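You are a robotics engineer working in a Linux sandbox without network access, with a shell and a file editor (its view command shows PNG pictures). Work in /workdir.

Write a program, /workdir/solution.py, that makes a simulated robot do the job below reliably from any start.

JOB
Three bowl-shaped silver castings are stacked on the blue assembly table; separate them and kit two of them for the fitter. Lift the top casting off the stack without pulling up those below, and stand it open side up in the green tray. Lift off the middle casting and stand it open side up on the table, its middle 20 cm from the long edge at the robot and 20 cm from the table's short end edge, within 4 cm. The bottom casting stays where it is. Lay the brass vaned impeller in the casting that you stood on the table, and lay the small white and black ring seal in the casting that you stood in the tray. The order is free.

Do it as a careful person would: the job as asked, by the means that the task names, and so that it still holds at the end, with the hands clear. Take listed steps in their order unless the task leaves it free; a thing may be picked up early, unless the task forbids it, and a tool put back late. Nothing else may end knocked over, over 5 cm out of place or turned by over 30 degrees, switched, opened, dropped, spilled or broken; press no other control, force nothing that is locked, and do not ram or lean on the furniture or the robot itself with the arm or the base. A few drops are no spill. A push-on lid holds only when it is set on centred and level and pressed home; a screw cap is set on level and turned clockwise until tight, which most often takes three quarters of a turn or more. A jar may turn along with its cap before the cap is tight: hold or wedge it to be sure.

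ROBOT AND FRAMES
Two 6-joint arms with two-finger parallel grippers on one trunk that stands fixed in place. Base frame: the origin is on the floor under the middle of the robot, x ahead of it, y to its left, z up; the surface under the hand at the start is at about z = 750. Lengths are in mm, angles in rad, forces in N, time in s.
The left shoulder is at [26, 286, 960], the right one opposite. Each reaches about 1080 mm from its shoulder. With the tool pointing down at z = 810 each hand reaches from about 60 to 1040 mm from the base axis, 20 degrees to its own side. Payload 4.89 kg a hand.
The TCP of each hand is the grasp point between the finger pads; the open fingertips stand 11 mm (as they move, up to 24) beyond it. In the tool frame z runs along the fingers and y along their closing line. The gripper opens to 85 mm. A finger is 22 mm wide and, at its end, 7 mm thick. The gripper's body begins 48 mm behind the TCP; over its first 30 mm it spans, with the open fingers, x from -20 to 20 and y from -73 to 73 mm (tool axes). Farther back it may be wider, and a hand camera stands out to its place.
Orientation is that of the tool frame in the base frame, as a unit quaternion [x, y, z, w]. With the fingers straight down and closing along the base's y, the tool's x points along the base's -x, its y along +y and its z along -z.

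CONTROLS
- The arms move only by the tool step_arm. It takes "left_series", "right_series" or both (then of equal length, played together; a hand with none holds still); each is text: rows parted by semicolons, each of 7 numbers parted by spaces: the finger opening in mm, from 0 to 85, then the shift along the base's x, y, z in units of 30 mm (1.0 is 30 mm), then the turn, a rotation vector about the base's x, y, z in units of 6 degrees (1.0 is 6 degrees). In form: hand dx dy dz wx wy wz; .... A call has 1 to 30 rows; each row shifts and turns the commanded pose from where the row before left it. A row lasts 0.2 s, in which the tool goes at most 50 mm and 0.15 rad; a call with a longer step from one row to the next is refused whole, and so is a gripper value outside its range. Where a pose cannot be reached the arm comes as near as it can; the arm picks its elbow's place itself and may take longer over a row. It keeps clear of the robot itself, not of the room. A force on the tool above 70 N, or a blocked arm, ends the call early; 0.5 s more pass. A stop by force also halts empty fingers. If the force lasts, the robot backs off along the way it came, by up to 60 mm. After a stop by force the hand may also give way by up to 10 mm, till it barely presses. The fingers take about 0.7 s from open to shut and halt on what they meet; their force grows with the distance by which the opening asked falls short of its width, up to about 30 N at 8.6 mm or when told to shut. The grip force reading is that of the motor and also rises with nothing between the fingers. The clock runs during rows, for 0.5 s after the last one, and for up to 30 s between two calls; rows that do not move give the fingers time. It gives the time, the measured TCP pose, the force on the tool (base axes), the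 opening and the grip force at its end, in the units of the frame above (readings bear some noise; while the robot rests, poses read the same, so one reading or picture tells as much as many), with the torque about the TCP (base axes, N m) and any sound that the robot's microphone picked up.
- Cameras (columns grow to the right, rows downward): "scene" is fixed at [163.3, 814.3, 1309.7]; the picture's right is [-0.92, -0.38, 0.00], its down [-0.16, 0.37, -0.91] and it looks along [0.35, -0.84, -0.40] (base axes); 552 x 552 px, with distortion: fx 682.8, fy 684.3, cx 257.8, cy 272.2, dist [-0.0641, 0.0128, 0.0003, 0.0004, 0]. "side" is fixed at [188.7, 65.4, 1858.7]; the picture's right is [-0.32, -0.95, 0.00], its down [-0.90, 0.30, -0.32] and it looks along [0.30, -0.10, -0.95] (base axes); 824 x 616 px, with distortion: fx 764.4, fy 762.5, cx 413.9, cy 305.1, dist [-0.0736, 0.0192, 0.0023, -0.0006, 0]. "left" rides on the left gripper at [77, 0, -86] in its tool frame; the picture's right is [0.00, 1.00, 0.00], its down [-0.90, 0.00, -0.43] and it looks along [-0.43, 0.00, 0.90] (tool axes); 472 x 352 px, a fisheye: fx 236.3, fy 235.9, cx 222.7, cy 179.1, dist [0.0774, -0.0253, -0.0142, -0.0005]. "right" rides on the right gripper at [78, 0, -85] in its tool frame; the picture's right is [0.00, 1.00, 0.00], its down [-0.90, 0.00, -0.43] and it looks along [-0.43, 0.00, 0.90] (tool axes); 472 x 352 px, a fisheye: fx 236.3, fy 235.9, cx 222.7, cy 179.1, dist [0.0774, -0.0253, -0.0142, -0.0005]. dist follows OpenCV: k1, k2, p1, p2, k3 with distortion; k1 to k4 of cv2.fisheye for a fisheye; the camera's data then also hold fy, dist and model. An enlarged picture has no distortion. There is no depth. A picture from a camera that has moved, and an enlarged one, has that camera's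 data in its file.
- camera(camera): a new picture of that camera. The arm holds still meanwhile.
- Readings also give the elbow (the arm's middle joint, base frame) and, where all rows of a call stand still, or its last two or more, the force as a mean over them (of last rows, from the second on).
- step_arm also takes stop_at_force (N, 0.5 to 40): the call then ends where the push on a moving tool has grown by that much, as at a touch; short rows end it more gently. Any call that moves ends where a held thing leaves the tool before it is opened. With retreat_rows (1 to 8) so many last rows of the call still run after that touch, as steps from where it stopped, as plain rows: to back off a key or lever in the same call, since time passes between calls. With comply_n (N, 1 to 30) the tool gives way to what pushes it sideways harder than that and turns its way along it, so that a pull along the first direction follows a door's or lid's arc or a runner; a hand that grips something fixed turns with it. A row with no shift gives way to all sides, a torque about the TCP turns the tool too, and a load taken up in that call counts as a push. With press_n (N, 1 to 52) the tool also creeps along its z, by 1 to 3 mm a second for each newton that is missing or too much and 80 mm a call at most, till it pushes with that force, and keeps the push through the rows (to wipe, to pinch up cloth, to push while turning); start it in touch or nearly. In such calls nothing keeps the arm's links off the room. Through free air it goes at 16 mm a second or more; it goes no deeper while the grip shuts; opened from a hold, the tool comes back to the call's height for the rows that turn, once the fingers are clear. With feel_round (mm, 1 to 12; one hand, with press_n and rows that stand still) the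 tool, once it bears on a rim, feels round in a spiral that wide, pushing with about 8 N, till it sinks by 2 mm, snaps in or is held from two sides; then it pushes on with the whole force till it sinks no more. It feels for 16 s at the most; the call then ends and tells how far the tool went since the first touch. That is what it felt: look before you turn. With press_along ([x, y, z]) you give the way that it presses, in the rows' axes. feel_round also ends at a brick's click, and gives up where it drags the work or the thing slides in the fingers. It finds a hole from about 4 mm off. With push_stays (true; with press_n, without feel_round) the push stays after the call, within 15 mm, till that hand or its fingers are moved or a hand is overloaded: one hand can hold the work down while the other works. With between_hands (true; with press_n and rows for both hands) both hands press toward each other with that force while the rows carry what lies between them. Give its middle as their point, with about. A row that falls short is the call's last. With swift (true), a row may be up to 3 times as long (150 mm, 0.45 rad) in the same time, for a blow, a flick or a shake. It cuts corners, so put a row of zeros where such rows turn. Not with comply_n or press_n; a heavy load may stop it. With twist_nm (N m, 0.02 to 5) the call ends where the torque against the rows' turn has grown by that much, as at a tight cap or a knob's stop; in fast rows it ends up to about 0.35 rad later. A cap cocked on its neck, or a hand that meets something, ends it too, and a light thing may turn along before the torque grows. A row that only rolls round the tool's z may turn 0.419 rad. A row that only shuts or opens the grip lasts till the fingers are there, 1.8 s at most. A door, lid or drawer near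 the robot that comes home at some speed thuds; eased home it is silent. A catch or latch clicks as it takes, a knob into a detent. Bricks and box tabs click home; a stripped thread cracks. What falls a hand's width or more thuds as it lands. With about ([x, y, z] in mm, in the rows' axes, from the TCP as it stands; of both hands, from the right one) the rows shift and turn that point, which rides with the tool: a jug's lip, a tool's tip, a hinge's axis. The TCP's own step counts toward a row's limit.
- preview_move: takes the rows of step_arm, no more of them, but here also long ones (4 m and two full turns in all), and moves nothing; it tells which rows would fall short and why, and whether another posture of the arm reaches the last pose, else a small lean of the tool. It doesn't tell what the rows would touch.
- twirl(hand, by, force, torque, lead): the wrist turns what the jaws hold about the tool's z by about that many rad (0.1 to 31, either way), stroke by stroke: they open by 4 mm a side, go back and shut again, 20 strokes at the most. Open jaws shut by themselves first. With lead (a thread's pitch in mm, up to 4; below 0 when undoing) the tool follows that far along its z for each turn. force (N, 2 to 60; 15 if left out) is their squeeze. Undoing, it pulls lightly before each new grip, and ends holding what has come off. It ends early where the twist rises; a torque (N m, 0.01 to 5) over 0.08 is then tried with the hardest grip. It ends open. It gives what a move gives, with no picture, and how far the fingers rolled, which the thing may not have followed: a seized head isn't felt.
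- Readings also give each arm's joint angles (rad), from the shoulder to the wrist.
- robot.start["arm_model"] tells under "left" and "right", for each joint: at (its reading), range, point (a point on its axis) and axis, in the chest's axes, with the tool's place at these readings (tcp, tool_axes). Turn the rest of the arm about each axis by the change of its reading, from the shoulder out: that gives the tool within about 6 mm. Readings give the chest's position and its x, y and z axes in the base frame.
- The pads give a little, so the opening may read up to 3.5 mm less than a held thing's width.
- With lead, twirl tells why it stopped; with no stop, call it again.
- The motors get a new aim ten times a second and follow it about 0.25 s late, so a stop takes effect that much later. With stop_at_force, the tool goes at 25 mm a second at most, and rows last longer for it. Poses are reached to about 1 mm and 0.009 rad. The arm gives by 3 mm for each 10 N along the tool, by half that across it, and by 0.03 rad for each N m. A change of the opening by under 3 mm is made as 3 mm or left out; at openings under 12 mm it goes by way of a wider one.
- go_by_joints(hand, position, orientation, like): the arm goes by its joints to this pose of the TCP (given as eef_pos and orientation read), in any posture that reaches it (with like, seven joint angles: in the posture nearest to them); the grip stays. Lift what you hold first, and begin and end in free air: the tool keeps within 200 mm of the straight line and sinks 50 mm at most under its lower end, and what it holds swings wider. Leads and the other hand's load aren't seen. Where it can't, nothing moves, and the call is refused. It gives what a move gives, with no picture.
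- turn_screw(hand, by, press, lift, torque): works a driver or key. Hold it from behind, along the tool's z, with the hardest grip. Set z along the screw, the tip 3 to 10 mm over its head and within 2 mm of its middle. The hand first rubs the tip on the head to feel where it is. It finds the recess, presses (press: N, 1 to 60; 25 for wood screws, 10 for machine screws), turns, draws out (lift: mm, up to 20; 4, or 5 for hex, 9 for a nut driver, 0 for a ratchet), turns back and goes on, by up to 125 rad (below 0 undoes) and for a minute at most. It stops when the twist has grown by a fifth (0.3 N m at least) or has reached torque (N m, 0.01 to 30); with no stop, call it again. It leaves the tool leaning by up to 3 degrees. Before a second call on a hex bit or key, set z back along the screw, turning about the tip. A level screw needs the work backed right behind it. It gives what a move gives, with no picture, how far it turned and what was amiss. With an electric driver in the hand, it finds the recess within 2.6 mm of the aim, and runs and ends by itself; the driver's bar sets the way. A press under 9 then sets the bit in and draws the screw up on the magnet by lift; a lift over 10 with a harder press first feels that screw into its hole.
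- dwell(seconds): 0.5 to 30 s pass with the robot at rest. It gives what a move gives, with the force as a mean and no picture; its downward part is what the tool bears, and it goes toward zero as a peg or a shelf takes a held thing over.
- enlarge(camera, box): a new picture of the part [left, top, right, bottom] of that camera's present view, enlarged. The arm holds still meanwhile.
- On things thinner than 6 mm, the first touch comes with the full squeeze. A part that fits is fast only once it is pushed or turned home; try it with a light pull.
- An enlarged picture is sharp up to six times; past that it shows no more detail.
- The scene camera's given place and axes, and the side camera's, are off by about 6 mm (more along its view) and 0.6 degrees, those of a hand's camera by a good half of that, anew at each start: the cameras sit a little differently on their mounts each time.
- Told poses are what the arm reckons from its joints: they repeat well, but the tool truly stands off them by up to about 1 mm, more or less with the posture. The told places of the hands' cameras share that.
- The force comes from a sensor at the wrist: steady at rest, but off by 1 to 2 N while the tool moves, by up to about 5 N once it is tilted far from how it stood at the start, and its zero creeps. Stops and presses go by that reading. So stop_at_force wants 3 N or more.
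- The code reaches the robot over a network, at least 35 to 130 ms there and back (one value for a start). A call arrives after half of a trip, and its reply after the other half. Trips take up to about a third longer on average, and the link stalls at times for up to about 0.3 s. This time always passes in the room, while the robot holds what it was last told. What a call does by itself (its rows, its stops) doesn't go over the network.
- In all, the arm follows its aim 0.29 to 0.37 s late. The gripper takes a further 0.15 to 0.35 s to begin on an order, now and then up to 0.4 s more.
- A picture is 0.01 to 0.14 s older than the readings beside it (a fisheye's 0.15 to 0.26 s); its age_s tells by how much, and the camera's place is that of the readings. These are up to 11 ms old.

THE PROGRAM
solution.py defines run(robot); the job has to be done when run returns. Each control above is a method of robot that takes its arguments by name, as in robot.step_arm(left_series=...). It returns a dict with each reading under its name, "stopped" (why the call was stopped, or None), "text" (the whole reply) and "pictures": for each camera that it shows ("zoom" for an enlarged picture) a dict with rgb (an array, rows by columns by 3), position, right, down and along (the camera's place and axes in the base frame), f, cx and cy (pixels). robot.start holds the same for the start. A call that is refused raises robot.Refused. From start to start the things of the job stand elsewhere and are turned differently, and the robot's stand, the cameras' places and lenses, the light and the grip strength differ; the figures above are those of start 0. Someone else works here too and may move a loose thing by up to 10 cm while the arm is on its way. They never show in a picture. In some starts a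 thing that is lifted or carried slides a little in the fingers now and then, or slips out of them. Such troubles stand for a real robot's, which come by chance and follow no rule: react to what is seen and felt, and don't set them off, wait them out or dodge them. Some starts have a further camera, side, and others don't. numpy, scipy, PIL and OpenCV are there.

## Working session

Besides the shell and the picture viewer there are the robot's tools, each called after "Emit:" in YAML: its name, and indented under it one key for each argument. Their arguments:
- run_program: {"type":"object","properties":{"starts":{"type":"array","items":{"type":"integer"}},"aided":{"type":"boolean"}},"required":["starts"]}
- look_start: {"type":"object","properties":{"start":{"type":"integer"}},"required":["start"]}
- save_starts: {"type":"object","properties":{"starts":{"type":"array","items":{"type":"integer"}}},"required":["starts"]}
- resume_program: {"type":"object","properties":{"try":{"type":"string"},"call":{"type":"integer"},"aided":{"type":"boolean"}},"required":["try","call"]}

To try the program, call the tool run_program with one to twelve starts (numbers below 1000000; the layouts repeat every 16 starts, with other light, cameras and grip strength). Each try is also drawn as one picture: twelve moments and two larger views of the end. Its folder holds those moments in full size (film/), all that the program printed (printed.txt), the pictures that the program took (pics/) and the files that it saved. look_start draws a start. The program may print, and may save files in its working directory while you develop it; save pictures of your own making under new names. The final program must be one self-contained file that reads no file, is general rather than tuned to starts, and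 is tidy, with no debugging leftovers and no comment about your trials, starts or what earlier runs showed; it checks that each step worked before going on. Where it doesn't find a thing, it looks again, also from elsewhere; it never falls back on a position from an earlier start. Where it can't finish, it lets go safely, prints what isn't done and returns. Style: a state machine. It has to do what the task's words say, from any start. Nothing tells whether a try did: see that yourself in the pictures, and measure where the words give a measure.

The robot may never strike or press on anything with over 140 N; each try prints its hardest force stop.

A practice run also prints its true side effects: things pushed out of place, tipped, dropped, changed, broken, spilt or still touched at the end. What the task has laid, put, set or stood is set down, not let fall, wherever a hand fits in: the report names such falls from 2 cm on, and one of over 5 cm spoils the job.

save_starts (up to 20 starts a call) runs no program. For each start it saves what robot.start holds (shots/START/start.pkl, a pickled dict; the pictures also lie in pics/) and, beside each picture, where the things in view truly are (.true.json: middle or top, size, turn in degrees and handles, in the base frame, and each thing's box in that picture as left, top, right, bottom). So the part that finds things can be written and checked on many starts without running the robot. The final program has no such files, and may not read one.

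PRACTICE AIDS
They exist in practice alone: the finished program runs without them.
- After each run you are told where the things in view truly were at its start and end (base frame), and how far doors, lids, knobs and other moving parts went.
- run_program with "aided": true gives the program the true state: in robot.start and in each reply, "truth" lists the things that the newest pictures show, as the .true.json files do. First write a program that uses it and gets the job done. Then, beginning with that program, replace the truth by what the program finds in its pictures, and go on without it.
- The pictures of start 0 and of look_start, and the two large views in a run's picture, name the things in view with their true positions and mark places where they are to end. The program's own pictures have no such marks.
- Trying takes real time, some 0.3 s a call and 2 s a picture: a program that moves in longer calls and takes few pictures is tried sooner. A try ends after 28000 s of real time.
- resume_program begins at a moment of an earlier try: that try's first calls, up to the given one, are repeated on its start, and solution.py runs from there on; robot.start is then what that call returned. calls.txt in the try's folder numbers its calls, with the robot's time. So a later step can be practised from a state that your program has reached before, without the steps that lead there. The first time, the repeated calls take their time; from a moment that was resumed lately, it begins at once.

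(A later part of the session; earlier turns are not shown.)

```bash
cd /workdir; cat src/d_job.py
```

```text
# ----------------------------------------------------------------------------------- state machine

class State(Enum):
    SURVEY = auto()
    CHOOSE = auto()
    FIND_CASTING = auto()
    GRIP_CASTING = auto()
    CARRY_CASTING = auto()
    STAND_CASTING = auto()
    CHECK_CASTING = auto()
    FIND_PART = auto()
    GRIP_PART = auto()
    CARRY_PART = auto()
    LAY_PART = auto()
    CHECK_PART = auto()
    RECOVER = auto()
    INSPECT = auto()
    FINISH = auto()
    END = auto()


@dataclass
class Task:
    """One thing to be moved. With aside, its next trip only goes to a free place on the table."""
    thing: str
    hand: Hand
    words: str
    casting: str
    done: bool = False
    aside: bool = False
    setbacks: int = 0

    @property
    def open(self):
        return not self.done and self.setbacks <= MOST_SETBACKS


class Job:
    def __init__(self, robot):
        self.robot = robot
        self.hands = left, right = Hand(robot, "left"), Hand(robot, "right")
        self.tasks = {task.thing: task for task in (
            Task("top", left, "stand the top casting in the tray", "top"),
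            Task("middle", right, "stand the middle casting on its spot", "middle"),
            Task("impeller", right, "lay the impeller in the casting on the table", "middle"),
            Task("seal", left, "lay the seal in the casting in the tray", "top"))}
        self.parts = {"impeller": Part(30.0, 15.5, 80.0, 2.5, find_impellers, find_impellers_inside),
                      "seal": Part(13.0, 18.0, 50.0, 3.0, find_seals, find_seals_inside)}
        self.castings = {}
        self.corner = self.table_yaw = self.tray = None
        self.task = self.tasks["top"]
        self.lost = {"table", "tray", "top", "impeller", "seal"}
        self.grip_pose = self.place = None
        self.inspections = 0

    def run(self):
        state = State.SURVEY
        while state is not State.END:
            try:
                state = getattr(self, state.name.lower())()
            except (Setback, self.robot.Refused) as trouble:
                print(f"{state.name} ({self.task.thing}): {trouble}")
                self.task.setbacks += 1
                if state is State.FINISH:
                    state = State.END
                elif self.task.setbacks > MOST_SETBACKS + 3:
                    state = State.FINISH
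                else:
                    state = State.RECOVER
        for task in self.tasks.values():
            print(f"{'done' if task.done else 'NOT DONE'}: {task.words}")

    # ---- what is known of the table

    @property
    def hand(self):
        return self.task.hand

    def on_table(self, ahead, aside):
        return self.corner + ahead * heading(self.table_yaw) + aside * heading(self.table_yaw + np.pi / 2)

    @property
    def spot(self):
        return self.on_table(SPOT_FROM_EDGES, SPOT_FROM_EDGES)

    def over_table(self, point):
        if self.corner is None:
            return False
        offset = point - self.corner
        inside = min(offset @ heading(self.table_yaw), offset @ heading(self.table_yaw + np.pi / 2)) > 0
        return inside and np.all(point[:2] > WORK_LOW[:2]) and np.all(point[:2] < WORK_HIGH[:2])

    def ground(self, point):
        return TABLE_Z + (TRAY_FLOOR if self.tray and self.tray.room(point) > 0 else 0)

    def support(self, point):
        """The height of what a part at this place would lie on."""
        floors = [rim.floor[2] for rim in self.castings.values() if flat_distance(point, rim.centre) < RIM_INNER]
        return max(floors, default=self.ground(point))

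    def obstacles(self, without=None):
        """Points on all the known things. A casting that is only guessed at counts as taller."""
        clouds = [np.zeros((0, 3))] + ([self.tray.outline()] if self.tray else [])
        for name, rim in self.castings.items():
            if name != without:
                clouds += [rim.outline()] + ([] if rim.score else [rim.outline() + 20 * UP])
        clouds += [part.outline() for name, part in self.parts.items() if name != without and part.foot is not None]
        return np.vstack(clouds)

    def free_place(self, radius):
        """The nearest place on the table with room for a thing of this radius and a hand."""
        cloud = np.vstack([self.obstacles(self.task.thing), self.spot + RIM_OUTER * hoop(UP, 36), self.spot])
        places = [self.on_table(ahead, aside) for ahead in np.arange(radius + 50, 480, 15)
                  for aside in np.arange(radius + 50, 600, 15)]
        places = [p for p in places if self.support(p) == TABLE_Z and (not self.tray or self.tray.room(p) < 0)]
        return max(places, key=lambda p: min(np.linalg.norm((cloud - p)[:, :2], axis=1).min(), radius + 50)
                   - 0.03 * flat_distance(p, self.hand.position))

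    def note_casting(self, name, rim):
        """Keeps a casting's pose and, while it is on the stack, guesses at those below it."""
        if self.stands_level(rim):
            rim = Rim(at_height(rim.centre, self.ground(rim.centre) + CASTING_HEIGHT), UP, rim.score)
        self.castings[name] = rim
        self.lost.discard(name)
        below = STACK[STACK.index(name) + 1:]
        for depth, other in enumerate(below):
            if other not in self.castings or (not self.castings[other].score and self.on_stack(rim)):
                self.castings[other] = Rim(rim.base - depth * CASTING_HEIGHT * UP, UP)

    def on_stack(self, rim):
        return rim.lowest > TABLE_Z + 35 and flat_distance(rim.centre, self.castings["bottom"].centre) < RIM_OUTER

    def is_another(self, name, rim):
        return any(np.linalg.norm(rim.centre - other.centre) < 32
                   for key, other in self.castings.items() if key != name)

    def stands_level(self, rim):
        return rim.tilt < np.radians(7) and abs(rim.base[2] - self.ground(rim.centre)) < 8

    def stands_right(self, name):
        rim = self.castings[name]
        if name == "top":
            return self.stands_level(rim) and self.tray.room(rim.centre) > BODY_RADIUS - 10
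        return self.stands_level(rim) and flat_distance(rim.centre, self.spot) < 22

    # ---- moving and looking

    def go(self, position, frame, hand=None):
        (hand or self.hand).travel(position, frame, self.obstacles())

    def park(self, hand):
        if np.linalg.norm(hand.position - PARKING[hand.side]) > 10:
            self.go(PARKING[hand.side], FINGERS_DOWN, hand)

    def make_way(self, hand):
        for other in self.hands:
            if other is not hand:
                self.park(other)

    def stance(self, point):
        """The tool's frame for work over a point. Far out on its own side the left hand leans
        inward, so that its wrist keeps off what stands beyond the tray."""
        if self.hand.side == "left" and point[1] > 100:
            return tool_frame(-np.pi / 2, [0, np.sin(WRIST_LEAN), -np.cos(WRIST_LEAN)])
        return FINGERS_DOWN

    def look_at(self, point, frame, distance, sidestep=0.0):
        camera = point - frame @ (SIGHT_IN_TOOL * distance + [0, sidestep, 0])
        self.go(camera - frame @ CAMERA_IN_TOOL, frame)
        return self.hand.look()

    def locate_casting(self, name):
        """Measures a casting in two close pictures, and gives the pictures."""
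        guess = self.castings[name]
        for _ in range(2):
            frame = self.stance(guess.centre) if guess.tilt < 0.25 else tool_frame(0, -guess.axis - 0.3 * UP)
            views = [self.look_at(guess.centre, frame, 260)]
            rims = self.rims_near(name, views, guess, [115, 115, 60])
            if not rims or rims[0].score < 0.45:
                break
            guess = rims[0]
            if flat_distance(guess.centre, self.castings[name].centre) > 45:
                self.castings[name] = guess
                views = [self.look_at(guess.centre, frame, 260)]
            views.append(self.look_at(guess.centre, frame, 215, 45 * np.sign(frame[1, 1] + frame[0, 1])))
            rims = self.rims_near(name, views, guess, [20, 20, 25])
            if rims and rims[0].score > CLEAR_RIM:
                self.note_casting(name, rims[0])
                return views
        self.lost.add(name)
        raise Setback(f"the {name} casting is not where it was")

    def rims_near(self, name, views, guess, span):
        return [rim for rim in find_rims(views, guess.centre - span, guess.centre + span) if not self.is_another(name, rim)]

    def parts_in(self, name, view):
        """Sightings of a part in a view: on the table, in the tray or in a casting; the likeliest first."""
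        part = self.parts[name]
        found = [(at_height(foot, self.support(foot)), score) for foot, score in part.find(view, TABLE_Z)
                 if self.over_table(foot) and self.support(foot) <= TABLE_Z + TRAY_FLOOR]
        for rim in self.castings.values():
            if rim.score and np.linalg.norm(rim.centre - view.origin) < 520:
                seen = refine_rim([view], rim)
                if seen.score > CLEAR_RIM:
                    found += part.find_inside(view, seen)
        return [foot for foot, _ in sorted(found, key=lambda f: -f[1])]

    def part_near(self, name, view, point, reach):
        return next((foot for foot in self.parts_in(name, view) if flat_distance(foot, point) < reach), None)

    def check_hold(self):
        if not self.hand.holding:
            raise Setback("it is no longer in the fingers")

    # ---- states: finding things and choosing the next step

    def survey(self):
        """Looks from one lookout after the other until nothing is missing."""
        views = []
        for count, (side, x, y) in enumerate(LOOKOUTS):
            hand = next(hand for hand in self.hands if hand.side == side)
            self.make_way(hand)
            hand.set_opening(WIDE_OPEN)
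            self.go(np.array([x, y, LOOKOUT_Z]), FINGERS_DOWN, hand)
            views.append(hand.look())
            if count:
                self.spot_things(views, 0.7 if count < 3 else 0.5)
            if count and not self.lost:
                return State.CHOOSE
        self.spot_things(self.fixed_views(), 0.7)
        for name in sorted(self.lost):
            print(f"not found: {name}")
        return State.CHOOSE

    def fixed_views(self):
        return [View(self.robot.camera(camera=name)["pictures"][name])
                for name in ("scene", "side") if name in self.robot.start["pictures"]]

    def spot_things(self, views, least_score):
        if "table" in self.lost and (found := find_table_corner(views)):
            self.corner, self.table_yaw = found
            self.lost.remove("table")
        if "tray" in self.lost and (found := find_tray(views)):
            self.tray = found
            self.lost.remove("tray")
        for name in self.lost & set(STACK):
            low = at_height(WORK_LOW, TABLE_Z + CASTING_HEIGHT * (1 if self.castings else 2) - 5)
            rims = [rim for rim in find_rims(views[-2:], low, WORK_HIGH)
                    if rim.score > least_score and self.over_table(rim.centre) and not self.is_another(name, rim)]
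            if rims:
                self.note_casting(name, rims[0])
        for name in self.lost & set(self.parts):
            for view in reversed(views):
                if feet := self.parts_in(name, view):
                    self.parts[name].foot = feet[0]
                    self.lost.remove(name)
                    break

    def can_start(self, task):
        needs = {"top": {"table", "tray"}, "middle": {"table"}}.get(task.thing, set()) | {task.thing}
        if not task.open or needs & self.lost:
            return False
        if task.thing == "middle":
            return "middle" in self.castings and not ("top" in self.castings and self.on_stack(self.castings["top"]))
        return task.thing == "top" or self.tasks[task.casting].done

    def choose(self):
        task = next((task for task in self.tasks.values() if self.can_start(task)), None)
        if task is None:
            return State.INSPECT if self.inspections < 2 else State.FINISH
        if task.thing in STACK:
            for name, part in self.parts.items():
                if self.tasks[name].open and name not in self.lost and self.in_the_way(part, task.thing):
                    task = self.tasks[name]
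                    task.aside = True
                    break
        self.task = task
        self.make_way(task.hand)
        return State.FIND_CASTING if task.thing in STACK else State.FIND_PART

    def in_the_way(self, part, casting):
        if part.foot[2] > TABLE_Z + TRAY_FLOOR:
            return False
        if casting == "top":
            return self.tray.room(part.foot) > 0
        return flat_distance(part.foot, self.spot) < BODY_RADIUS + part.radius + 10

    # ---- states: a casting

    def find_casting(self):
        self.hand.set_opening(WIDE_OPEN)
        self.locate_casting(self.task.thing)
        if self.stands_right(self.task.thing):
            self.task.done = True
            return State.CHOOSE
        return State.GRIP_CASTING

    def plan_rim_grip(self, rim):
        """Grips the wall, if it can at the rim's high side, so deep that the flange rests above the pads."""
        cloud = self.obstacles(self.task.thing)
        options = []
        for outward in hoop(rim.axis, 72):
            y_axis, z_axis = outward, -rim.axis
            position = rim.centre + GRIP_RADIUS * outward + GRIP_DEPTH * z_axis
            for sign in (1, -1):
                frame = np.column_stack([np.cross(sign * y_axis, z_axis), sign * y_axis, z_axis])
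                if abs(yaw_of(frame)) < YAW_LIMIT:
                    room = self.hand.clearance(position, frame, cloud, WALL_OPENING)
                    merit = min(room, 10) + 30 * outward[2] + 2 * outward @ HAND_SIDE - 0.3 * abs(yaw_of(frame))
                    options.append((merit - 100 * (room < 2), position, frame))
        merit, position, frame = max(options, key=lambda option: option[0])
        if merit < -50:
            raise Setback("there is no room for the fingers at the rim")
        return position, frame

    def grip_casting(self):
        hand, name = self.hand, self.task.thing
        rim = self.castings[name]
        position, frame = self.plan_rim_grip(rim)
        hand.set_opening(WALL_OPENING)
        self.go(position - 78 * frame[:, 2], frame)
        seen = track_rim(hand.look(), rim)
        if seen.score < CLEAR_RIM or np.linalg.norm(seen.centre - rim.centre) > 6:
            raise Setback("the casting has moved")
        if hand.feel(position, force=5.0, stride=3.5):
            raise Setback("the fingers met something on the way down")
        empty = hand.upward_force()
        hand.set_opening(0)
        if not WALL_GAP[0] < hand.gap < WALL_GAP[1]:
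            raise Setback(f"the fingers shut to {hand.gap:.0f} mm, which is not the wall")
        hand.shift(22 * UP, stride=5)
        weight = empty - hand.upward_force()
        if weight > 1.75 * CASTING_WEIGHT:
            hand.feel(position)
            raise Setback(f"it weighs {weight:.1f} N, so the one below is coming along")
        hand.load = self.castings.pop(name).seen_from(position, frame)
        return State.CARRY_CASTING

    def measure_held_casting(self):
        """Sees how the casting hangs in the fingers by now, and gives the picture."""
        hand = self.hand
        self.check_hold()
        view = hand.look()
        swings = Rotation.from_rotvec(np.radians(lattice([-15, -40, 0], [15, 40, 0], 5.0)) @ hand.frame.T)
        seen = track_rim(view, hand.load.moved(hand.position, hand.frame), hand.position, swings, 12.0)
        if seen.score > CLEAR_RIM:
            hand.load = seen.seen_from(hand.position, hand.frame)
        return view

    def plan_stand(self, places):
        """The place, and the hand's pose, at which the held casting stands level with most room."""
        hand, cloud = self.hand, self.obstacles()
        level = swing(hand.frame @ hand.load.axis, UP).as_matrix() @ hand.frame
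        options = []
        for yaw in np.arange(-YAW_LIMIT, YAW_LIMIT, np.radians(10)):
            frame = Rotation.from_rotvec(UP * (yaw - yaw_of(level))).as_matrix() @ level
            side = unit(at_height(-frame @ hand.load.base, 0))
            for place in places:
                position = place - frame @ hand.load.base
                room = hand.clearance(position, frame, cloud, RELEASE_OPENING)
                merit = min(room, 14) + 6 * side @ HAND_SIDE + 0.05 * place @ HAND_SIDE
                options.append((merit - 2 * abs(yaw - yaw_of(level)), place, position, frame))
        return max(options, key=lambda option: option[0])[1:]

    def standing_places(self):
        if self.task.aside:
            return [self.free_place(RIM_OUTER)]
        if self.task.thing == "middle":
            return [self.spot]
        return [self.tray.point(along, across) + TRAY_FLOOR * UP for along in (-28, 0, 28) for across in (-8, 0, 8)]

    def carry_casting(self):
        """Brings the casting, level, to just over its place, and sees that the place is still right."""
        hand = self.hand
        to_tray = self.task.thing == "top" and not self.task.aside
        hover = (TRAY_HEIGHT + 24 if to_tray else 42) * UP
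        self.measure_held_casting()
        places = self.standing_places()
        for _ in range(4):
            self.place, position, frame = self.plan_stand(places)
            self.go(position + hover, frame)
            view = self.measure_held_casting()
            held = hand.load.moved(hand.position, hand.frame)
            if to_tray:
                self.check_tray(view)
                if self.tray.room(self.place) < BODY_RADIUS + 12:
                    places = self.standing_places()
                    continue
            if held.tilt < np.radians(2.5) and flat_distance(held.base, self.place) < 4:
                return State.STAND_CASTING
            places = [self.place]
        raise Setback("the casting does not hang level over its place")

    def check_tray(self, view):
        tray = find_tray([view]) or find_tray([view] + self.fixed_views())
        if tray is None:
            raise Setback("the tray is not in sight")
        self.tray = tray

    def stand_casting(self):
        hand, name = self.hand, self.task.thing
        height = hand.load.moved(hand.position, hand.frame).lowest - self.place[2]
        landing = hand.position - height * UP
        hanging = hand.upward_force()
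        touched = hand.feel(landing + 10 * UP, stride=4.0) or hand.feel(landing - 14 * UP, stride=2.0)
        self.check_hold()
        if not touched or hand.position[2] > landing[2] + 11:
            hand.shift(25 * UP, stride=8)
            raise Setback("the casting did not land at the height of its place")
        for _ in range(6):
            if hand.upward_force() - hanging > 0.7 * CASTING_WEIGHT:
                break
            hand.shift(-1.5 * UP)
        self.castings[name] = Rim(self.place + CASTING_HEIGHT * UP, UP, 1.0)
        self.let_go(RELEASE_OPENING, 72)
        return State.CHECK_CASTING

    def let_go(self, opening, retreat):
        hand = self.hand
        hand.load = None
        hand.set_opening(opening)
        hand.shift(-retreat * hand.frame[:, 2], stride=12)

    def check_casting(self):
        name = self.task.thing
        self.hand.set_opening(WIDE_OPEN)
        views = self.locate_casting(name)
        if self.task.aside:
            self.task.aside = False
            self.lost |= {"tray"} | {part for part in self.parts if not self.tasks[part].done}
            return State.SURVEY
        if name == "top":
            self.tray = find_tray(views) or self.tray
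        if not self.stands_right(name):
            raise Setback("the casting does not stand as it should")
        self.task.done = True
        if name == "middle" and not self.castings["bottom"].score:
            self.locate_casting("bottom")
        return State.CHOOSE

    # ---- states: a part

    def plan_part_grip(self, part):
        """The grip that leaves the most room round the fingers; it leans only where it has to."""
        cloud = self.obstacles(self.task.thing)
        for leans in np.radians([0]), np.radians([-30, -15, 15, 30]):
            options = []
            for lean, yaw, opening in product(leans, np.arange(-YAW_LIMIT, YAW_LIMIT, np.radians(5)),
                                              (part.opening, 2 * part.radius + 8)):
                frame = tool_frame(yaw) @ Rotation.from_euler("y", lean).as_matrix()
                position = part.grip_point(part.foot, frame)
                room = min(self.hand.clearance(position - back * frame[:, 2], frame, cloud, width)
                           for back, width in ((0, opening), (0, 2 * part.radius), (30, opening)))
                merit = min(room, 18) + 0.2 * opening - abs(yaw - yaw_of(self.hand.frame)) - 10 * abs(lean)
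                if room > 1:
                    options.append((merit, frame, opening))
            if options:
                return max(options, key=lambda option: option[0])[1:]
        raise Setback("there is no room for the fingers round the part")

    def find_part(self):
        name = self.task.thing
        part = self.parts[name]
        self.hand.set_opening(WIDE_OPEN)
        foot = self.part_near(name, self.look_at(part.foot, self.stance(part.foot), 260), part.foot, 150)
        if foot is None:
            self.lost.add(name)
            raise Setback(f"the {name} is not where it was")
        part.foot = foot
        if not self.task.aside and flat_distance(foot, self.castings[self.task.casting].centre) < RIM_INNER:
            return State.CHECK_PART
        return State.GRIP_PART

    def grip_part(self):
        hand, name = self.hand, self.task.thing
        part = self.parts[name]
        for _ in range(3):
            frame, opening = self.plan_part_grip(part)
            hand.set_opening(opening)
            self.go(part.grip_point(part.foot, frame) - 60 * frame[:, 2], frame)
            foot = self.part_near(name, hand.look(), part.foot, 120)
            if foot is None:
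                raise Setback(f"the {name} is not under the hand")
            moved, part.foot = flat_distance(foot, part.foot), foot
            if moved < 8:
                break
        else:
            raise Setback(f"the {name} does not keep still")
        position = part.grip_point(part.foot, frame)
        hand.glide([(position - 55 * frame[:, 2], frame)])
        if hand.feel(position, force=5.0, stride=3.5):
            raise Setback("the fingers met something on the way down")
        hand.set_opening(part.squeeze)
        if not part.squeeze + 4 < hand.gap < 2 * part.radius + 7:
            raise Setback(f"the fingers shut to {hand.gap:.0f} mm, which is not the {name}")
        way_out = self.way_out(part)
        hand.load, part.foot = part, None
        self.task.aside |= frame[2, 2] > -0.99
        hand.shift(way_out - 25 * frame[:, 2], stride=8)
        return State.CARRY_PART

    def way_out(self, part):
        """The sideways step that takes a part out from under a flange, or off a wall, as it is lifted."""
        offsets = (part.foot - self.obstacles(self.task.thing)) * [1, 1, 0]
        near = offsets[np.linalg.norm(offsets, axis=1) < part.radius + 4]
        return 12 * unit(near.sum(0))

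    def carry_part(self):
        """Brings the part to just over its casting, and sees that the casting is still under it."""
        hand, task = self.hand, self.task
        part = self.parts[task.thing]
        if task.aside:
            self.hover_part(part, self.free_place(part.radius), hand.frame)
            return State.LAY_PART
        for _ in range(3):
            rim = self.castings[task.casting]
            frame = self.stance(rim.centre)
            self.hover_part(part, rim.floor + at_height(45 * frame[:, 2], 0), frame)
            seen = track_rim(hand.look(), rim)
            if seen.score > CLEAR_RIM and flat_distance(seen.centre, rim.centre) < 6:
                return State.LAY_PART
            self.locate_casting(task.casting)
        raise Setback("the casting does not keep still")

    def hover_part(self, part, place, frame):
        self.place = place
        self.go(part.grip_point(place, frame) + (CASTING_DEPTH + 28) * UP, frame)
        self.check_hold()

    def lay_part(self):
        hand, part = self.hand, self.parts[self.task.thing]
        landing = part.grip_point(self.place, hand.frame)
        touched = hand.feel(landing + 16 * UP, stride=4.5) or hand.feel(landing - 5 * UP, force=3.5, stride=1.5)
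        self.check_hold()
        if touched and hand.position[2] > landing[2] + 17:
            hand.shift(25 * UP, stride=8)
            raise Setback("the hand met something above the place")
        part.foot = self.place
        hand.load = None
        hand.set_opening(hand.gap + 9)
        hand.shift((CASTING_DEPTH + 25) * UP, stride=12)
        return State.CHECK_PART

    def check_part(self):
        if self.task.aside:
            self.task.aside = False
            return State.CHOOSE
        self.check_kit(self.task)
        return State.CHOOSE

    def check_kit(self, task):
        """Sees whether a casting still stands right and whether its part lies in it."""
        self.hand.set_opening(WIDE_OPEN)
        views = self.locate_casting(task.casting)
        if task.casting == "top":
            self.tray = find_tray(views) or self.tray
        self.tasks[task.casting].done = self.stands_right(task.casting)
        centre = self.castings[task.casting].centre
        feet = [foot for view in views if (foot := self.part_near(task.thing, view, centre, RIM_INNER)) is not None]
        task.done = bool(feet)
        if not feet:
            self.lost.add(task.thing)
            raise Setback(f"the {task.thing} is not in the casting")
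        self.parts[task.thing].foot = feet[0]

    # ---- states: trouble and the end

    def recover(self):
        """Goes on with what is still in the hand, or else lets go, backs off and looks again."""
        hand, task = self.hand, self.task
        hand.settle()
        if hand.holding:
            task.aside = task.aside or task.setbacks % 2 == 0 or not task.open
            return State.CARRY_CASTING if isinstance(hand.load, Rim) else State.CARRY_PART
        if hand.load:
            self.lost.add(task.thing)
            hand.load = None
        if hand.gap > hand.opening + 4:
            hand.set_opening(hand.gap + 16)
        if hand.clearance(hand.position, hand.frame, self.obstacles()) < TRAVEL_MARGIN:
            hand.shift(-60 * hand.frame[:, 2], stride=12)
        task.aside = False
        return State.SURVEY if self.lost & {task.thing, task.casting} else State.CHOOSE

    def inspect(self):
        """A last look at each kit that was made before the other."""
        self.inspections += 1
        for task in [self.tasks[name] for name in self.parts if self.tasks[name].done and self.tasks[name] is not self.task]:
            self.task = task
            self.make_way(task.hand)
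            self.check_kit(task)
        return State.CHOOSE if any(map(self.can_start, self.tasks.values())) else State.FINISH

    def finish(self):
        if self.hand.holding:
            self.hand.feel(at_height(self.hand.position, TABLE_Z))
            self.let_go(self.hand.gap + 20, 62)
        for hand in sorted(self.hands, key=lambda hand: hand is not self.hand):
            self.park(hand)
        return State.END


def run(robot):
    Job(robot).run()
```

```bash
cd /workdir; cat src/b_vision.py
```

```text
# ------------------------------------------------------------------------------------------ vision

class View:
    """One picture with its camera's geometry, its colour masks and the pixels that can be trusted."""

    def __init__(self, picture, tool=None):
        self.origin = np.array(picture["position"], float)
        self.axes = np.array([picture[key] for key in ("right", "down", "along")], float)
        self.focal = np.array([picture["f"], picture.get("fy", picture["f"])], float)
        self.middle = np.array([picture["cx"], picture["cy"]], float)
        self.fisheye = picture.get("model") == "fisheye"
        self.dist = np.array(picture.get("dist", np.zeros(5)), float)
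        self.rgb = cv2.GaussianBlur(np.asarray(picture["rgb"], np.float32), (0, 0), 0.8)
        self.size = np.array(self.rgb.shape[1::-1])
        self.clear = self._clear_pixels(tool)
        red, green, blue = np.moveaxis(self.rgb / (self.rgb.sum(2, keepdims=True) + 20), 2, 0)
        self.green = (green - np.maximum(red, blue) > 0.05) & self.clear
        self.blue = (blue - red > 0.14) & (blue > green) & self.clear
        self.brass = (red - blue > 0.14) & (green - blue > 0.08) & self.clear

    def _clear_pixels(self, tool):
        """Masks out the lens's dark corners and, for a hand camera, the hand's own gripper."""
        columns, rows = np.meshgrid(np.arange(1.5, self.size[0], 4), np.arange(1.5, self.size[1], 4))
        rays = self.rays(np.column_stack([columns.ravel(), rows.ravel()]))
        hidden = rays @ self.axes[2] < 0.5
        if tool is not None:
            position, frame, boxes = tool
            origin, rays = (self.origin - position) @ frame, rays @ frame + 1e-9
            for corners in boxes:
                for side in (1, -1):
                    spans = (corners[:, None] * [1, side, 1] - origin) / rays
                    hidden |= np.maximum(spans.min(0).max(1), 0) < spans.max(0).min(1)
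        hidden = cv2.dilate(hidden.reshape(columns.shape).astype(np.uint8), np.ones((5, 5), np.uint8))
        clear = cv2.resize(hidden, tuple(map(int, self.size)), interpolation=cv2.INTER_NEAREST) == 0
        clear[[0, 1, -2, -1]] = clear[:, [0, 1, -2, -1]] = False
        return clear

    def project(self, points):
        local = (points - self.origin) @ self.axes.T
        xy, depth, k = local[..., :2], local[..., 2:], self.dist
        if self.fisheye:
            radius = np.hypot(xy[..., :1], xy[..., 1:]) + 1e-9
            angle = np.minimum(np.arctan2(radius, depth), 1.4)
            a2 = angle * angle
            xy = xy * (angle * (1 + a2 * (k[0] + a2 * (k[1] + a2 * (k[2] + a2 * k[3])))) / radius)
        else:
            xy = np.clip(xy / np.maximum(depth, 1.0), -1.2, 1.2)
            r2 = (xy * xy).sum(-1, keepdims=True)
            skew = k[[3, 2]]
            xy = xy * (1 + r2 * (k[0] + r2 * (k[1] + r2 * k[4])) + 2 * (xy @ skew)[..., None]) + r2 * skew
        return self.middle + self.focal * xy

    def rays(self, pixels):
        xy = ((np.asarray(pixels, float) - self.middle) / self.focal).reshape(-1, 1, 2)
        undistort = cv2.fisheye.undistortPoints if self.fisheye else cv2.undistortPoints
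        xy = undistort(xy, np.eye(3), self.dist).reshape(-1, 2)
        return unit(np.column_stack([xy, np.ones(len(xy))]) @ self.axes)

    def on_level(self, pixels, z):
        """Where the pixels' rays meet the level plane at height z."""
        rays = self.rays(pixels)
        return self.origin + rays * ((z - self.origin[2]) / np.minimum(rays[:, 2:], -1e-3))

    def pick(self, image, pixels):
        index = np.clip(pixels + 0.5, 0, self.size - 1).astype(int)
        return image[index[..., 1], index[..., 0]]

    def sample(self, pixels):
        grid = pixels.reshape(-1, pixels.shape[-2], 2).astype(np.float32)
        colours = cv2.remap(self.rgb, grid, None, cv2.INTER_LINEAR, borderMode=cv2.BORDER_REPLICATE)
        return colours.reshape(pixels.shape[:-1] + (3,))

    def border(self, inside, outside):
        """The pixels on the edge of one mask that have the other mask just beyond them."""
        edge = inside & (cv2.erode(inside.astype(np.uint8), np.ones((3, 3), np.uint8)) == 0)
        soft = cv2.GaussianBlur(inside.astype(np.float32), (0, 0), 2.0)
        pixels = np.argwhere(edge)[:, ::-1].astype(float)
        outward = -unit(np.stack(np.gradient(soft)[::-1], -1)[edge])
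        keep = self.pick(outside, pixels + 3 * outward) & self.pick(outside, pixels + 5 * outward)
        return (pixels + 0.5 * outward)[keep], outward[keep]


def blobs(mask, smallest, bridge=3):
    """The connected parts of a mask, with their holes filled, as contours; the largest first."""
    closed = cv2.morphologyEx(mask.astype(np.uint8), cv2.MORPH_CLOSE, np.ones((bridge, bridge), np.uint8))
    contours = cv2.findContours(closed, cv2.RETR_EXTERNAL, cv2.CHAIN_APPROX_NONE)[0]
    return sorted((c for c in contours if cv2.contourArea(c) >= smallest), key=cv2.contourArea, reverse=True)


def filled(contours, shape):
    return cv2.drawContours(np.zeros(shape, np.uint8), contours, -1, 1, cv2.FILLED) > 0


def find_camera_error(view, position, frame):
    """How far a hand camera's told place is off, in the tool's axes, by where it sees the open fingertips."""
    sides = np.diff(FINGERTIP_OUTLINE, axis=0)
    edges = np.array([FINGERTIP_OUTLINE[:-1] + share * sides + [0 * sides, unit(sides)] for share in np.linspace(0.15, 0.85, 6)])
    points, ahead = (position + np.vstack([*edges[:, end], *edges[:, end] * [1, -1, 1]]) @ frame.T for end in (0, 1))
    normals = unit(view.project(ahead) - view.project(points))[:, ::-1] * [1, -1]
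    error = np.zeros(3)
    for reach, spacing in ((15.0, 1.0), (1.0, 0.25)):
        errors = error + lattice([-reach] * 3, [reach] * 3, spacing)
        pixels = view.project(points + (errors @ frame.T)[:, None])
        left, right = view.sample(pixels + normals), view.sample(pixels - normals)
        contrast = np.linalg.norm(left - right, axis=-1) / ((left + right).mean(-1) + 60)
        error = errors[np.sqrt(contrast).sum(1).argmax()]
    return error


def find_table_corner(views):
    """The corner where the table's edge at the robot meets its short end, and the table's yaw."""
    points, outwards, tops = [], [], []
    for view in views:
        table = filled(blobs(view.blue, 1500, 7), view.blue.shape)
        pixels, outward = view.border(table, view.clear & ~table & ~view.green)
        if len(pixels):
            points.append(view.on_level(pixels, TABLE_Z))
            outwards.append(unit(view.on_level(pixels + outward, TABLE_Z) - points[-1]))
            tops.append(view.on_level(np.argwhere(table)[::40, ::-1], TABLE_Z))
    if not points:
        return None
    points, outwards, tops = np.vstack(points), np.vstack(outwards), np.vstack(tops)
    near = np.linalg.norm(points[:, :2], axis=1) < 1100

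    def edge(inward):
        offsets = points[near & (outwards @ inward < -0.85)] @ inward
        offsets = offsets[offsets < np.percentile(tops @ inward, 2) + 15]
        if not len(offsets):
            return 0, 0.0
        votes = np.abs(offsets[:, None] - offsets[::3]) < 4
        best = votes[:, votes.sum(0).argmax()]
        return int(best.sum()), float(offsets[best].mean())

    trials = [(edge(heading(yaw)), edge(heading(yaw + np.pi / 2)), yaw) for yaw in np.radians(np.arange(-30, 30, 0.5))]
    (long_votes, ahead), (end_votes, aside), yaw = max(trials, key=lambda t: t[0][0] + t[1][0])
    if min(long_votes, end_votes) < 50:
        return None
    return at_height(ahead * heading(yaw) + aside * heading(yaw + np.pi / 2), TABLE_Z), yaw


def find_tray(views):
    """Fits the tray's box so that the rays along its green outline just graze it."""
    levels = np.linspace(0, 1, 5)
    halves = TRAY_HALF - TRAY_LIP * (1 - levels)[:, None, None]
    traces, on_outline, errors = [], [], []
    for view in views:
        green = filled(blobs(view.green, 500), view.green.shape)
        border = view.border(green, view.clear & ~green & (view.rgb[..., 2] > 1.15 * view.rgb[..., 0]))[0][::3]
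        pixels = np.vstack([border, np.argwhere(green)[::97, ::-1]])
        if len(border):
            trace = np.stack([view.on_level(pixels, TABLE_Z + TRAY_HEIGHT * level) for level in levels])
            traces.append(trace[..., :2])
            on_outline.append(np.arange(len(pixels)) < len(border))
            errors.append(2 + 0.007 * ((trace[2] - view.origin) ** 2).sum(1) / (view.origin[2] - trace[2, :, 2]))
    if not traces:
        return None
    traces, on_outline, errors = np.concatenate(traces, 1), np.concatenate(on_outline), np.concatenate(errors)

    def local(pose):
        cos, sin = np.cos(pose[2]), np.sin(pose[2])
        return (traces - pose[:2]) @ np.array([[cos, -sin], [sin, cos]])

    def misfit(pose):
        beyond = (np.abs(local(pose)) - halves).max(-1).min(0) / errors
        return np.where(on_outline, beyond, np.maximum(beyond, 0))

    middle = np.median(traces[2], axis=0)
    shifts = np.arange(-120, 121, 20)
    seeds = [np.array([middle[0] + dx, middle[1] + dy, yaw])
             for dx in shifts for dy in shifts for yaw in np.radians(np.arange(0, 180, 10))]
    seeds.sort(key=lambda pose: np.minimum(np.abs(misfit(pose)), 6).sum())
    fits = [least_squares(misfit, seed, loss="cauchy", f_scale=0.7, x_scale=[1, 1, 0.01]) for seed in seeds[:12]]
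    pose = min(fits, key=lambda fit: fit.cost).x
    grazing = on_outline & (np.abs(misfit(pose)) < 1.5)
    on_end = (np.abs(local(pose)[-1]) - TRAY_HALF).argmax(1) == 0
    if grazing.sum() < 0.55 * on_outline.sum() or min((grazing & on_end).sum(), (grazing & ~on_end).sum()) < 10:
        return None
    return Tray(at_height(pose, TABLE_Z), float(pose[2]))


def rim_circles(centre, axis, count):
    spokes = hoop(axis, count)
    return centre + np.stack([RIM_OUTER * spokes, RIM_INNER * spokes])


def rim_edges(view, pixels, reach):
    """For each point of the projected circles: its normal, and the offset to the likeliest edge."""
    along = unit(np.roll(pixels, -1, 1) - np.roll(pixels, 1, 1))
    normals = along[..., ::-1] * [1, -1]
    steps = np.arange(-reach, reach + 0.1, 0.5)
    colours = view.sample(pixels[..., None, :] + normals[..., None, :] * steps[:, None])
    slope = np.linalg.norm(colours[..., 2:, :] - colours[..., :-2, :], axis=-1) / (colours[..., 1:-1, :].mean(-1) + 30)
    middle = slope[..., 1:-1]
    peaks = (middle >= slope[..., 2:]) & (middle > slope[..., :-2]) & (middle > 0.035)
    merit = peaks * np.sqrt(middle) * np.exp(-(steps[2:-2] / reach) ** 2)
    return normals, steps[2:-2][merit.argmax(-1)], merit.max(-1) > 0


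def refine_rim(views, rim, reaches=(7, 5, 4, 3, 3)):
    """Draws the flange's two circles onto the pictures' edges and scores how well they lie there.

    Each picture may shift a little, which takes up the error in its camera's told place."""
    spokes = hoop(rim.axis, 4)[:2]

    def circles(x):
        points = rim_circles(rim.centre + x[:3], unit(rim.axis + x[3:5] @ spokes / RIM_OUTER), 72)
        return [view.project(points) + shift for view, shift in zip(views, x[5:].reshape(-1, 2))]

    x = np.zeros(5 + 2 * len(views))
    prior = np.diag([0.02] * 5 + [1.0] * (len(x) - 5))
    for reach in reaches:
        now = circles(x)
        nudged = [circles(x + step) for step in 0.1 * np.eye(len(x))]
        rows, targets = [prior], [-prior @ x]
        for i, view in enumerate(views):
            normals, offsets, found = rim_edges(view, now[i], reach)
            found &= view.pick(view.clear, now[i])
            weight = 1 / np.sqrt(1 + (offsets[found] / (0.3 * reach)) ** 2)
            slopes = np.stack([((n[i] - now[i]) * normals).sum(-1)[found] / 0.1 for n in nudged], -1)
            rows.append(slopes * weight[:, None])
            targets.append(offsets[found] * weight)
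        x = x + np.linalg.lstsq(np.vstack(rows), np.concatenate(targets), rcond=None)[0]

    result = Rim(rim.centre + x[:3], unit(rim.axis + x[3:5] @ spokes / RIM_OUTER))
    hits = seen = 0
    for view, pixels in zip(views, circles(x)):
        if unit(view.origin - result.centre) @ result.axis > 0.3:
            _, offsets, found = rim_edges(view, pixels, 3)
            flange = pixels.mean(0)
            visible = view.pick(view.clear, pixels)
            grey = ~view.pick(view.blue | view.green, flange)
            hits += (found & visible & grey & (np.abs(offsets) <= 1)).sum()
            seen += visible.sum()
    result.score = hits / max(seen, 80)
    return result


def edge_distances(view):
    """For eight directions, each pixel's distance to the nearest edge that runs that way."""
    image = np.clip(90 * np.log((view.rgb + 30) / 30), 0, 255).astype(np.uint8)
    edges = (cv2.Canny(image, 14, 30, L2gradient=True) > 0) & view.clear
    dx, dy = (cv2.Sobel(image, cv2.CV_32F, *order) for order in ((1, 0), (0, 1)))
    runs = 0.5 * np.arctan2(2 * (dx * dy).sum(2), (dx * dx - dy * dy).sum(2)) + np.pi / 2
    return np.stack([cv2.distanceTransform((~edges | (np.cos(2 * (runs - way)) < 0.7)).astype(np.uint8), cv2.DIST_L2, 3)
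                     for way in np.arange(8) * np.pi / 8], -1)


def match_rims(views, axes, centres, spacing):
    """Tries each axis with its row of centres on the pictures' edges and refines the likeliest poses.

    Gives the rims that were found, the clearest first."""
    merit = np.zeros(centres.shape[:2])
    for view in views:
        distances = edge_distances(view)
        coloured = view.blue | view.green
        for row, axis, middles in zip(merit, axes, centres):
            pixels = view.project(rim_circles(np.zeros(3), axis, 16)[:, None] + middles[:, None])
            along = np.roll(pixels, -1, 2) - np.roll(pixels, 1, 2)
            ways = np.round(np.arctan2(along[..., 1], along[..., 0]) * 8 / np.pi).astype(int) % 8
            index = np.clip(pixels + 0.5, 0, view.size - 1).astype(int)
            slack = 0.9 * spacing * view.focal[0] / np.linalg.norm(middles - view.origin, axis=1)[:, None]
            closeness = np.maximum(1 - distances[index[..., 1], index[..., 0], ways] / slack, 0)
            score = closeness.mean((0, 2)) - 0.5 * view.pick(coloured, pixels.mean(0)).mean(1)
            row += score * np.clip(unit(view.origin - middles) @ axis, 0, 0.7)

    seeds = []
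    for a, c in zip(*np.unravel_index(np.argsort(-merit, axis=None)[:1500], merit.shape)):
        seed = Rim(centres[a, c], axes[a])
        if len(seeds) < 30 and all(max(np.linalg.norm(seed.centre - other.centre),
                                       50 * np.linalg.norm(seed.axis - other.axis)) > 1.55 * spacing for other in seeds):
            seeds.append(seed)
    rims = []
    for rim in sorted((refine_rim(views, seed) for seed in seeds), key=lambda r: -r.score):
        if all(np.linalg.norm(rim.centre - other.centre) > 100 for other in rims):
            rims.append(rim)
    return rims


def find_rims(views, low, high):
    """The castings that open upward and whose rims have their middles in a box."""
    centres = lattice(low, high, 9.0)
    patch = np.vstack([np.zeros(3), 40 * hoop(UP, 6)])
    grey_votes = np.zeros(len(centres))
    for view in views:
        pixels = view.project(centres[:, None] + patch)
        coloured = view.pick(view.blue | view.green, pixels)
        grey_votes += (view.pick(view.clear, pixels) & ~coloured).sum(1) - 3 * coloured.sum(1)
    order = np.argsort(-grey_votes)[:2500]
    centres = centres[order[grey_votes[order] >= 5]]
    if not len(centres):
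        return []
    axes = np.vstack([UP] + [np.cos(tilt) * UP + np.sin(tilt) * hoop(UP, int(36 * np.sin(tilt)))
                             for tilt in np.radians([10, 20, 30, 40, 50])])
    return match_rims(views, axes, np.broadcast_to(centres, (len(axes), *centres.shape)), 9.0)


def track_rim(view, rim, pivot=None, swings=Rotation.identity(1), reach=16.0):
    """A casting that may have shifted a little, and swung about a pivot in one of the given ways."""
    seen = refine_rim([view], rim)
    if seen.score > 0.85:
        return seen
    pivot = rim.centre if pivot is None else pivot
    centres = pivot + swings.apply(rim.centre - pivot)[:, None] + lattice([-reach] * 3, [reach] * 3, 4.0)
    return max(match_rims([view], swings.apply(rim.axis.copy()), centres, 4.0) + [seen], key=lambda r: r.score)


def find_impellers(view, support):
    """The middles of the brass discs of the impeller's size that lie on a level."""
    found = []
    for contour in blobs(view.brass, 40, 5):
        outline = view.on_level(cv2.convexHull(contour)[:, 0], support + 4)[:, :2].astype(np.float32)
        middle, radius = cv2.minEnclosingCircle(outline)
        if 25 < radius < 38 and cv2.contourArea(outline) > 0.6 * np.pi * radius ** 2:
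            found.append((at_height(middle, support), 1 - abs(radius - 30) / 20))
    return sorted(found, key=lambda f: -f[1])


def find_upright_seals(view, support):
    """The middles of the small white rings with a dark bore that stand on a level."""
    pixels = np.argwhere(view.clear)[:, ::-1]
    white = view.rgb.min(2)
    pixels = pixels[view.pick(cv2.dilate(white, np.ones((25, 25), np.uint8)) > 1.3 * white + 20, pixels)]
    if not len(pixels):
        return []
    centres = view.on_level(pixels, support + 18)
    centres = centres[np.linalg.norm(centres - view.origin, axis=1) < 1500]
    spokes = hoop(UP, 12)
    ring, bore, outside = (view.pick(white, view.project(centres[:, None] + r * spokes)) for r in (9.0, 2.5, 16.5))
    bright = np.sort(ring, axis=1)[:, 1]
    contrast = (bright - np.maximum(bore.mean(1), np.sort(outside, axis=1)[:, 8])) / (bright + 30)
    found = []
    for i in np.argsort(-contrast)[:300]:
        if contrast[i] > 0.12 and all(flat_distance(centres[i], other) > 25 for other, _ in found):
            peak = (np.linalg.norm(centres - centres[i], axis=1) < 5) & (contrast > 0.8 * contrast[i])
            found.append((at_height(centres[peak].mean(0), support), float(contrast[i])))
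    return found


def find_tumbled_seals(view, support):
    """The middles of the partly black, colourless specks of the seal's size on blue or green ground."""
    ground = view.blue | view.green
    value = view.rgb.max(2)
    speckled = (view.clear & ~ground & ~view.brass).astype(np.uint8)
    labels, stats = cv2.connectedComponentsWithStats(cv2.morphologyEx(speckled, cv2.MORPH_CLOSE, np.ones((3, 3), np.uint8)))[1:3]
    found = []
    for label in np.flatnonzero((stats[:, cv2.CC_STAT_AREA] > 30) & (stats[:, cv2.CC_STAT_AREA] < 4000)):
        pixels = np.argwhere(labels == label)[:, ::-1]
        outline = view.on_level(cv2.convexHull(pixels)[:, 0], support + 11)[:, :2].astype(np.float32)
        middle, radius = cv2.minEnclosingCircle(outline)
        around = view.project(at_height(middle, support + 11) + (radius + 8) * hoop(UP, 24))
        if (10 < radius < 22 and cv2.contourArea(outline) > 0.5 * np.pi * radius ** 2 and view.pick(ground, around).mean() > 0.6
                and np.percentile(view.pick(value, pixels), 10) < 0.55 * np.median(view.pick(value, around))):
            found.append((at_height(middle, support), 0.1))
    return found


def find_seals(view, support):
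    return find_upright_seals(view, support) + find_tumbled_seals(view, support)


def find_seals_inside(view, rim):
    """The seal on a casting's floor, which has its colour but, by itself, no sharp dark lines."""
    def disc(centre, radius):
        return filled([view.project(centre + radius * hoop(rim.axis, 36)).round().astype(np.int32)], view.clear.shape)

    brightness = view.rgb.mean(2)
    smooth = cv2.morphologyEx(brightness, cv2.MORPH_CLOSE, cv2.getStructuringElement(cv2.MORPH_ELLIPSE, (13, 13)))
    near_brass = cv2.dilate(view.brass.astype(np.uint8), np.ones((11, 11), np.uint8)) > 0
    open_floor = disc(rim.floor, 48) & disc(rim.centre, 50) & view.clear & ~near_brass
    darkness = open_floor * (smooth - brightness) / (smooth + 40)
    if (darkness > 0.27).sum() < 8:
        return []
    marks = view.on_level(np.argwhere(darkness > 0.16)[:, ::-1], rim.floor[2] + 14)
    darkest = view.on_level(np.argwhere(darkness == darkness.max())[:1, ::-1], rim.floor[2] + 14)
    marks = marks[np.linalg.norm(marks - darkest, axis=1) < 30]
    return [(at_height(cv2.minEnclosingCircle(marks[:, :2].astype(np.float32))[0], rim.floor[2]), 0.2)]


def find_impellers_inside(view, rim):
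    return [found for found in find_impellers(view, rim.floor[2]) if flat_distance(found[0], rim.floor) < RIM_INNER]
```

```bash
cd /workdir; cat tools/build.sh tools/harness.py tools/ed.py tools/x_stop.py tools/lv.py; diff src/a_head.py src_v1/a_head.py; diff src/d_job.py src_v1/d_job.py; diff src/c_hand.py src_v1/c_hand.py
```

```text
#!/bin/bash
cd /workdir; cat src/a_head.py src/b_vision.py src/c_hand.py src/d_job.py > solution.py
if [ "$1" != final ]; then cat tools/harness.py "$@" >> solution.py; echo "print_tail=None" >/dev/null; fi
python3 -m py_compile solution.py && rm -rf __pycache__ && wc -l solution.py


# ---- development harness (logging only)
import time as _time, pickle as _pickle
np.set_printoptions(precision=1, suppress=True, linewidth=200)
_plain_run = run
_real_print = print
def _log(*a):
    with open('log.txt', 'a') as f: _real_print(*a, file=f)
def print(*a):
    _real_print(*a); _log('!!!', *a)
class _Spy:
    def __init__(s, robot):
        s._r = robot; s.start = robot.start; s.Refused = robot.Refused; s.truth = robot.start.get('truth', []); s.n = 0; s.t = 0
    def step_arm(s, **k):
        r = s._r.step_arm(**k); s.n += 1; s.t = r['time']
        h = 'left' if 'left_series' in k else 'right'
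        _log('      #%d t%.1f %s' % (s.n, r['time'], h[0]), np.array(r[h + '_eef_pos']), 'F', r[h + '_contact_force'], 'gap', r[h + '_finger_gap'], k.get('stop_at_force', ''), (r['stopped'] or '')[:90])
        return r
    def camera(s, **k):
        r = s._r.camera(**k); s.n += 1
        if 'truth' in r:
            s.truth = r['truth']
            _log('      #%d cam' % s.n, k['camera'], ' '.join('%s:%d,%d,%d/%d' % (t['name'][:3], *t['centre'], t['tilt']) for t in s.truth if 'centre' in t and t['name'][:6] in ('volute', 'brass ', 'shaft ', 'finish')))
        return r
def run(robot):
    spy = _Spy(robot); g = globals()
    def err(name, p):
        c = [np.array(t['centre']) for t in spy.truth if t['name'] == name and 'centre' in t]
        return min((p - x for x in c), key=np.linalg.norm) if c else None
    def rim_s(r): return '%s tilt %.1f score %.2f err %s' % (r.centre, np.degrees(r.tilt), r.score, err('volute casting', r.centre - 31 * r.axis))
    depth = [0]
    def wrap(name, show):
        f = g[name]
        def w(*a, **k):
            depth[0] += 1; t = _time.process_time(); r = f(*a, **k); depth[0] -= 1
            if not depth[0]: _log('    %s(%d) %.1fs:' % (name, len(a[0]) if isinstance(a[0], list) else 1, _time.process_time() - t), show(r))
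            return r
        g[name] = w
    wrap('find_rims', lambda r: [rim_s(x) for x in r[:3]]); wrap('refine_rim', rim_s); wrap('track_rim', rim_s); wrap('find_camera_error', str); wrap('find_seals_inside', lambda r: [(p, err('shaft seal', p + 9 * UP)) for p, q in r])
    wrap('find_tray', lambda r: r and (r.centre, round(np.degrees(r.yaw)), err('finished tray', r.centre + 20 * UP)))
    wrap('find_table_corner', str)
    wrap('find_seals', lambda r: [(p, round(q, 2), err('shaft seal', p + 9 * UP)) for p, q in r[:3]])
    wrap('find_impellers', lambda r: [(p, round(q, 2), err('brass impeller', p + 8 * UP)) for p, q in r[:3]])
    init = View.__init__
    def vinit(self, picture, tool=None):
        init(self, picture, tool); _pickle.dump((picture, tool, spy.truth), open('view_%03d.pkl' % spy.n, 'wb'))
    View.__init__ = vinit
    for st in State:
        if st is not State.END:
            def mk(f, n):
                def w(self):
                    _log('  >', n, self.task.thing, 't%.0f' % spy.t); return f(self)
                return w
            setattr(Job, st.name.lower(), mk(getattr(Job, st.name.lower()), st.name))
    _plain_run(spy)
class F:
    def __init__(s,n): s.p=f'/workdir/src/{n}.py' if '/' not in n else n; s.s=open(s.p).read()
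    def sub(s,a,b,n=1):
        assert s.s.count(a)>=1,a
        assert n==0 or s.s.count(a)==1,('many',a)
        s.s=s.s.replace(a,b); return s
    def between(s,a,b,new):
        i=s.s.index(a); j=s.s.index(b,i+1); s.s=s.s[:i]+new+s.s[j:]; return s
    def save(s): open(s.p,'w').write(s.s)
_choose = Job.choose
def _c(self):
    if self.tasks['middle'].done: return State.END
    return _choose(self)
Job.choose = _c
import sys,pickle,time,glob; sys.path.insert(0,'/workdir')
exec(''.join(open(f'/workdir/src/{n}.py').read() for n in ('a_head','b_vision','c_hand','d_job')))
from tools.mont import mont
np.set_printoptions(precision=1,suppress=True,linewidth=200)
def load(run,n):
    p,tool,truth=pickle.load(open(f'/workdir/runs/{run}/view_{n:03d}.pkl','rb')); v=View(p,tool); v.tool=tool; v.truth=truth; v.raw=p; return v
def pic(v,k=1,mask=True):
    im=np.asarray(v.raw['rgb'])[:,:,::-1].astype(np.uint8).copy()
    if mask: im[~v.clear]=im[~v.clear]//2+np.array([60,0,60],np.uint8)
    return cv2.resize(im,None,fx=k,fy=k,interpolation=cv2.INTER_CUBIC)
def dots(im,px,col,k=1):
    for u in np.asarray(px).reshape(-1,2):
        if np.all(np.abs(u)<5000): cv2.circle(im,(int((u[0]+.5)*k),int((u[1]+.5)*k)),max(int(k)-1,0),col,-1)
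def drawrim(im,v,rim,col,k=1): dots(im,v.project(rim_circles(rim.centre,rim.axis,72)),col,k)
40,41c40,41
< GRIP_RADIUS, GRIP_DEPTH = 62.0, 25.0
< WALL_OPENING, RELEASE_OPENING, WALL_GAP = 44.0, 38.0, (4.0, 24.0)
---
> GRIP_SLANT, GRIP_DEPTH = np.radians(19), 11.0
> WALL_OPENING, RELEASE_OPENING, WALL_GAP = 48.0, 38.0, (8.0, 27.0)
299c299,300
<         """Grips the wall, if it can at the rim's high side, so deep that the flange rests above the pads."""
---
>         """Grips the wall, if it can at the rim's high side. The fingers slant in under the flange at
>         the angle at which the casting hangs in them, so that shutting them does not twist it."""
303,304c304,306
<             y_axis, z_axis = outward, -rim.axis
<             position = rim.centre + GRIP_RADIUS * outward + GRIP_DEPTH * z_axis
---
>             z_axis = -(np.cos(GRIP_SLANT) * rim.axis + np.sin(GRIP_SLANT) * outward)
>             y_axis = np.sin(GRIP_SLANT) * rim.axis - np.cos(GRIP_SLANT) * outward
>             position = rim.centre + (RIM_OUTER + RIM_INNER) / 2 * outward - 3 * rim.axis + GRIP_DEPTH * z_axis
321c323
<         self.go(position - 78 * frame[:, 2], frame)
---
>         self.go(position - 65 * frame[:, 2], frame)
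415c417
<         self.let_go(RELEASE_OPENING, 72)
---
>         self.let_go(RELEASE_OPENING, 62)
```

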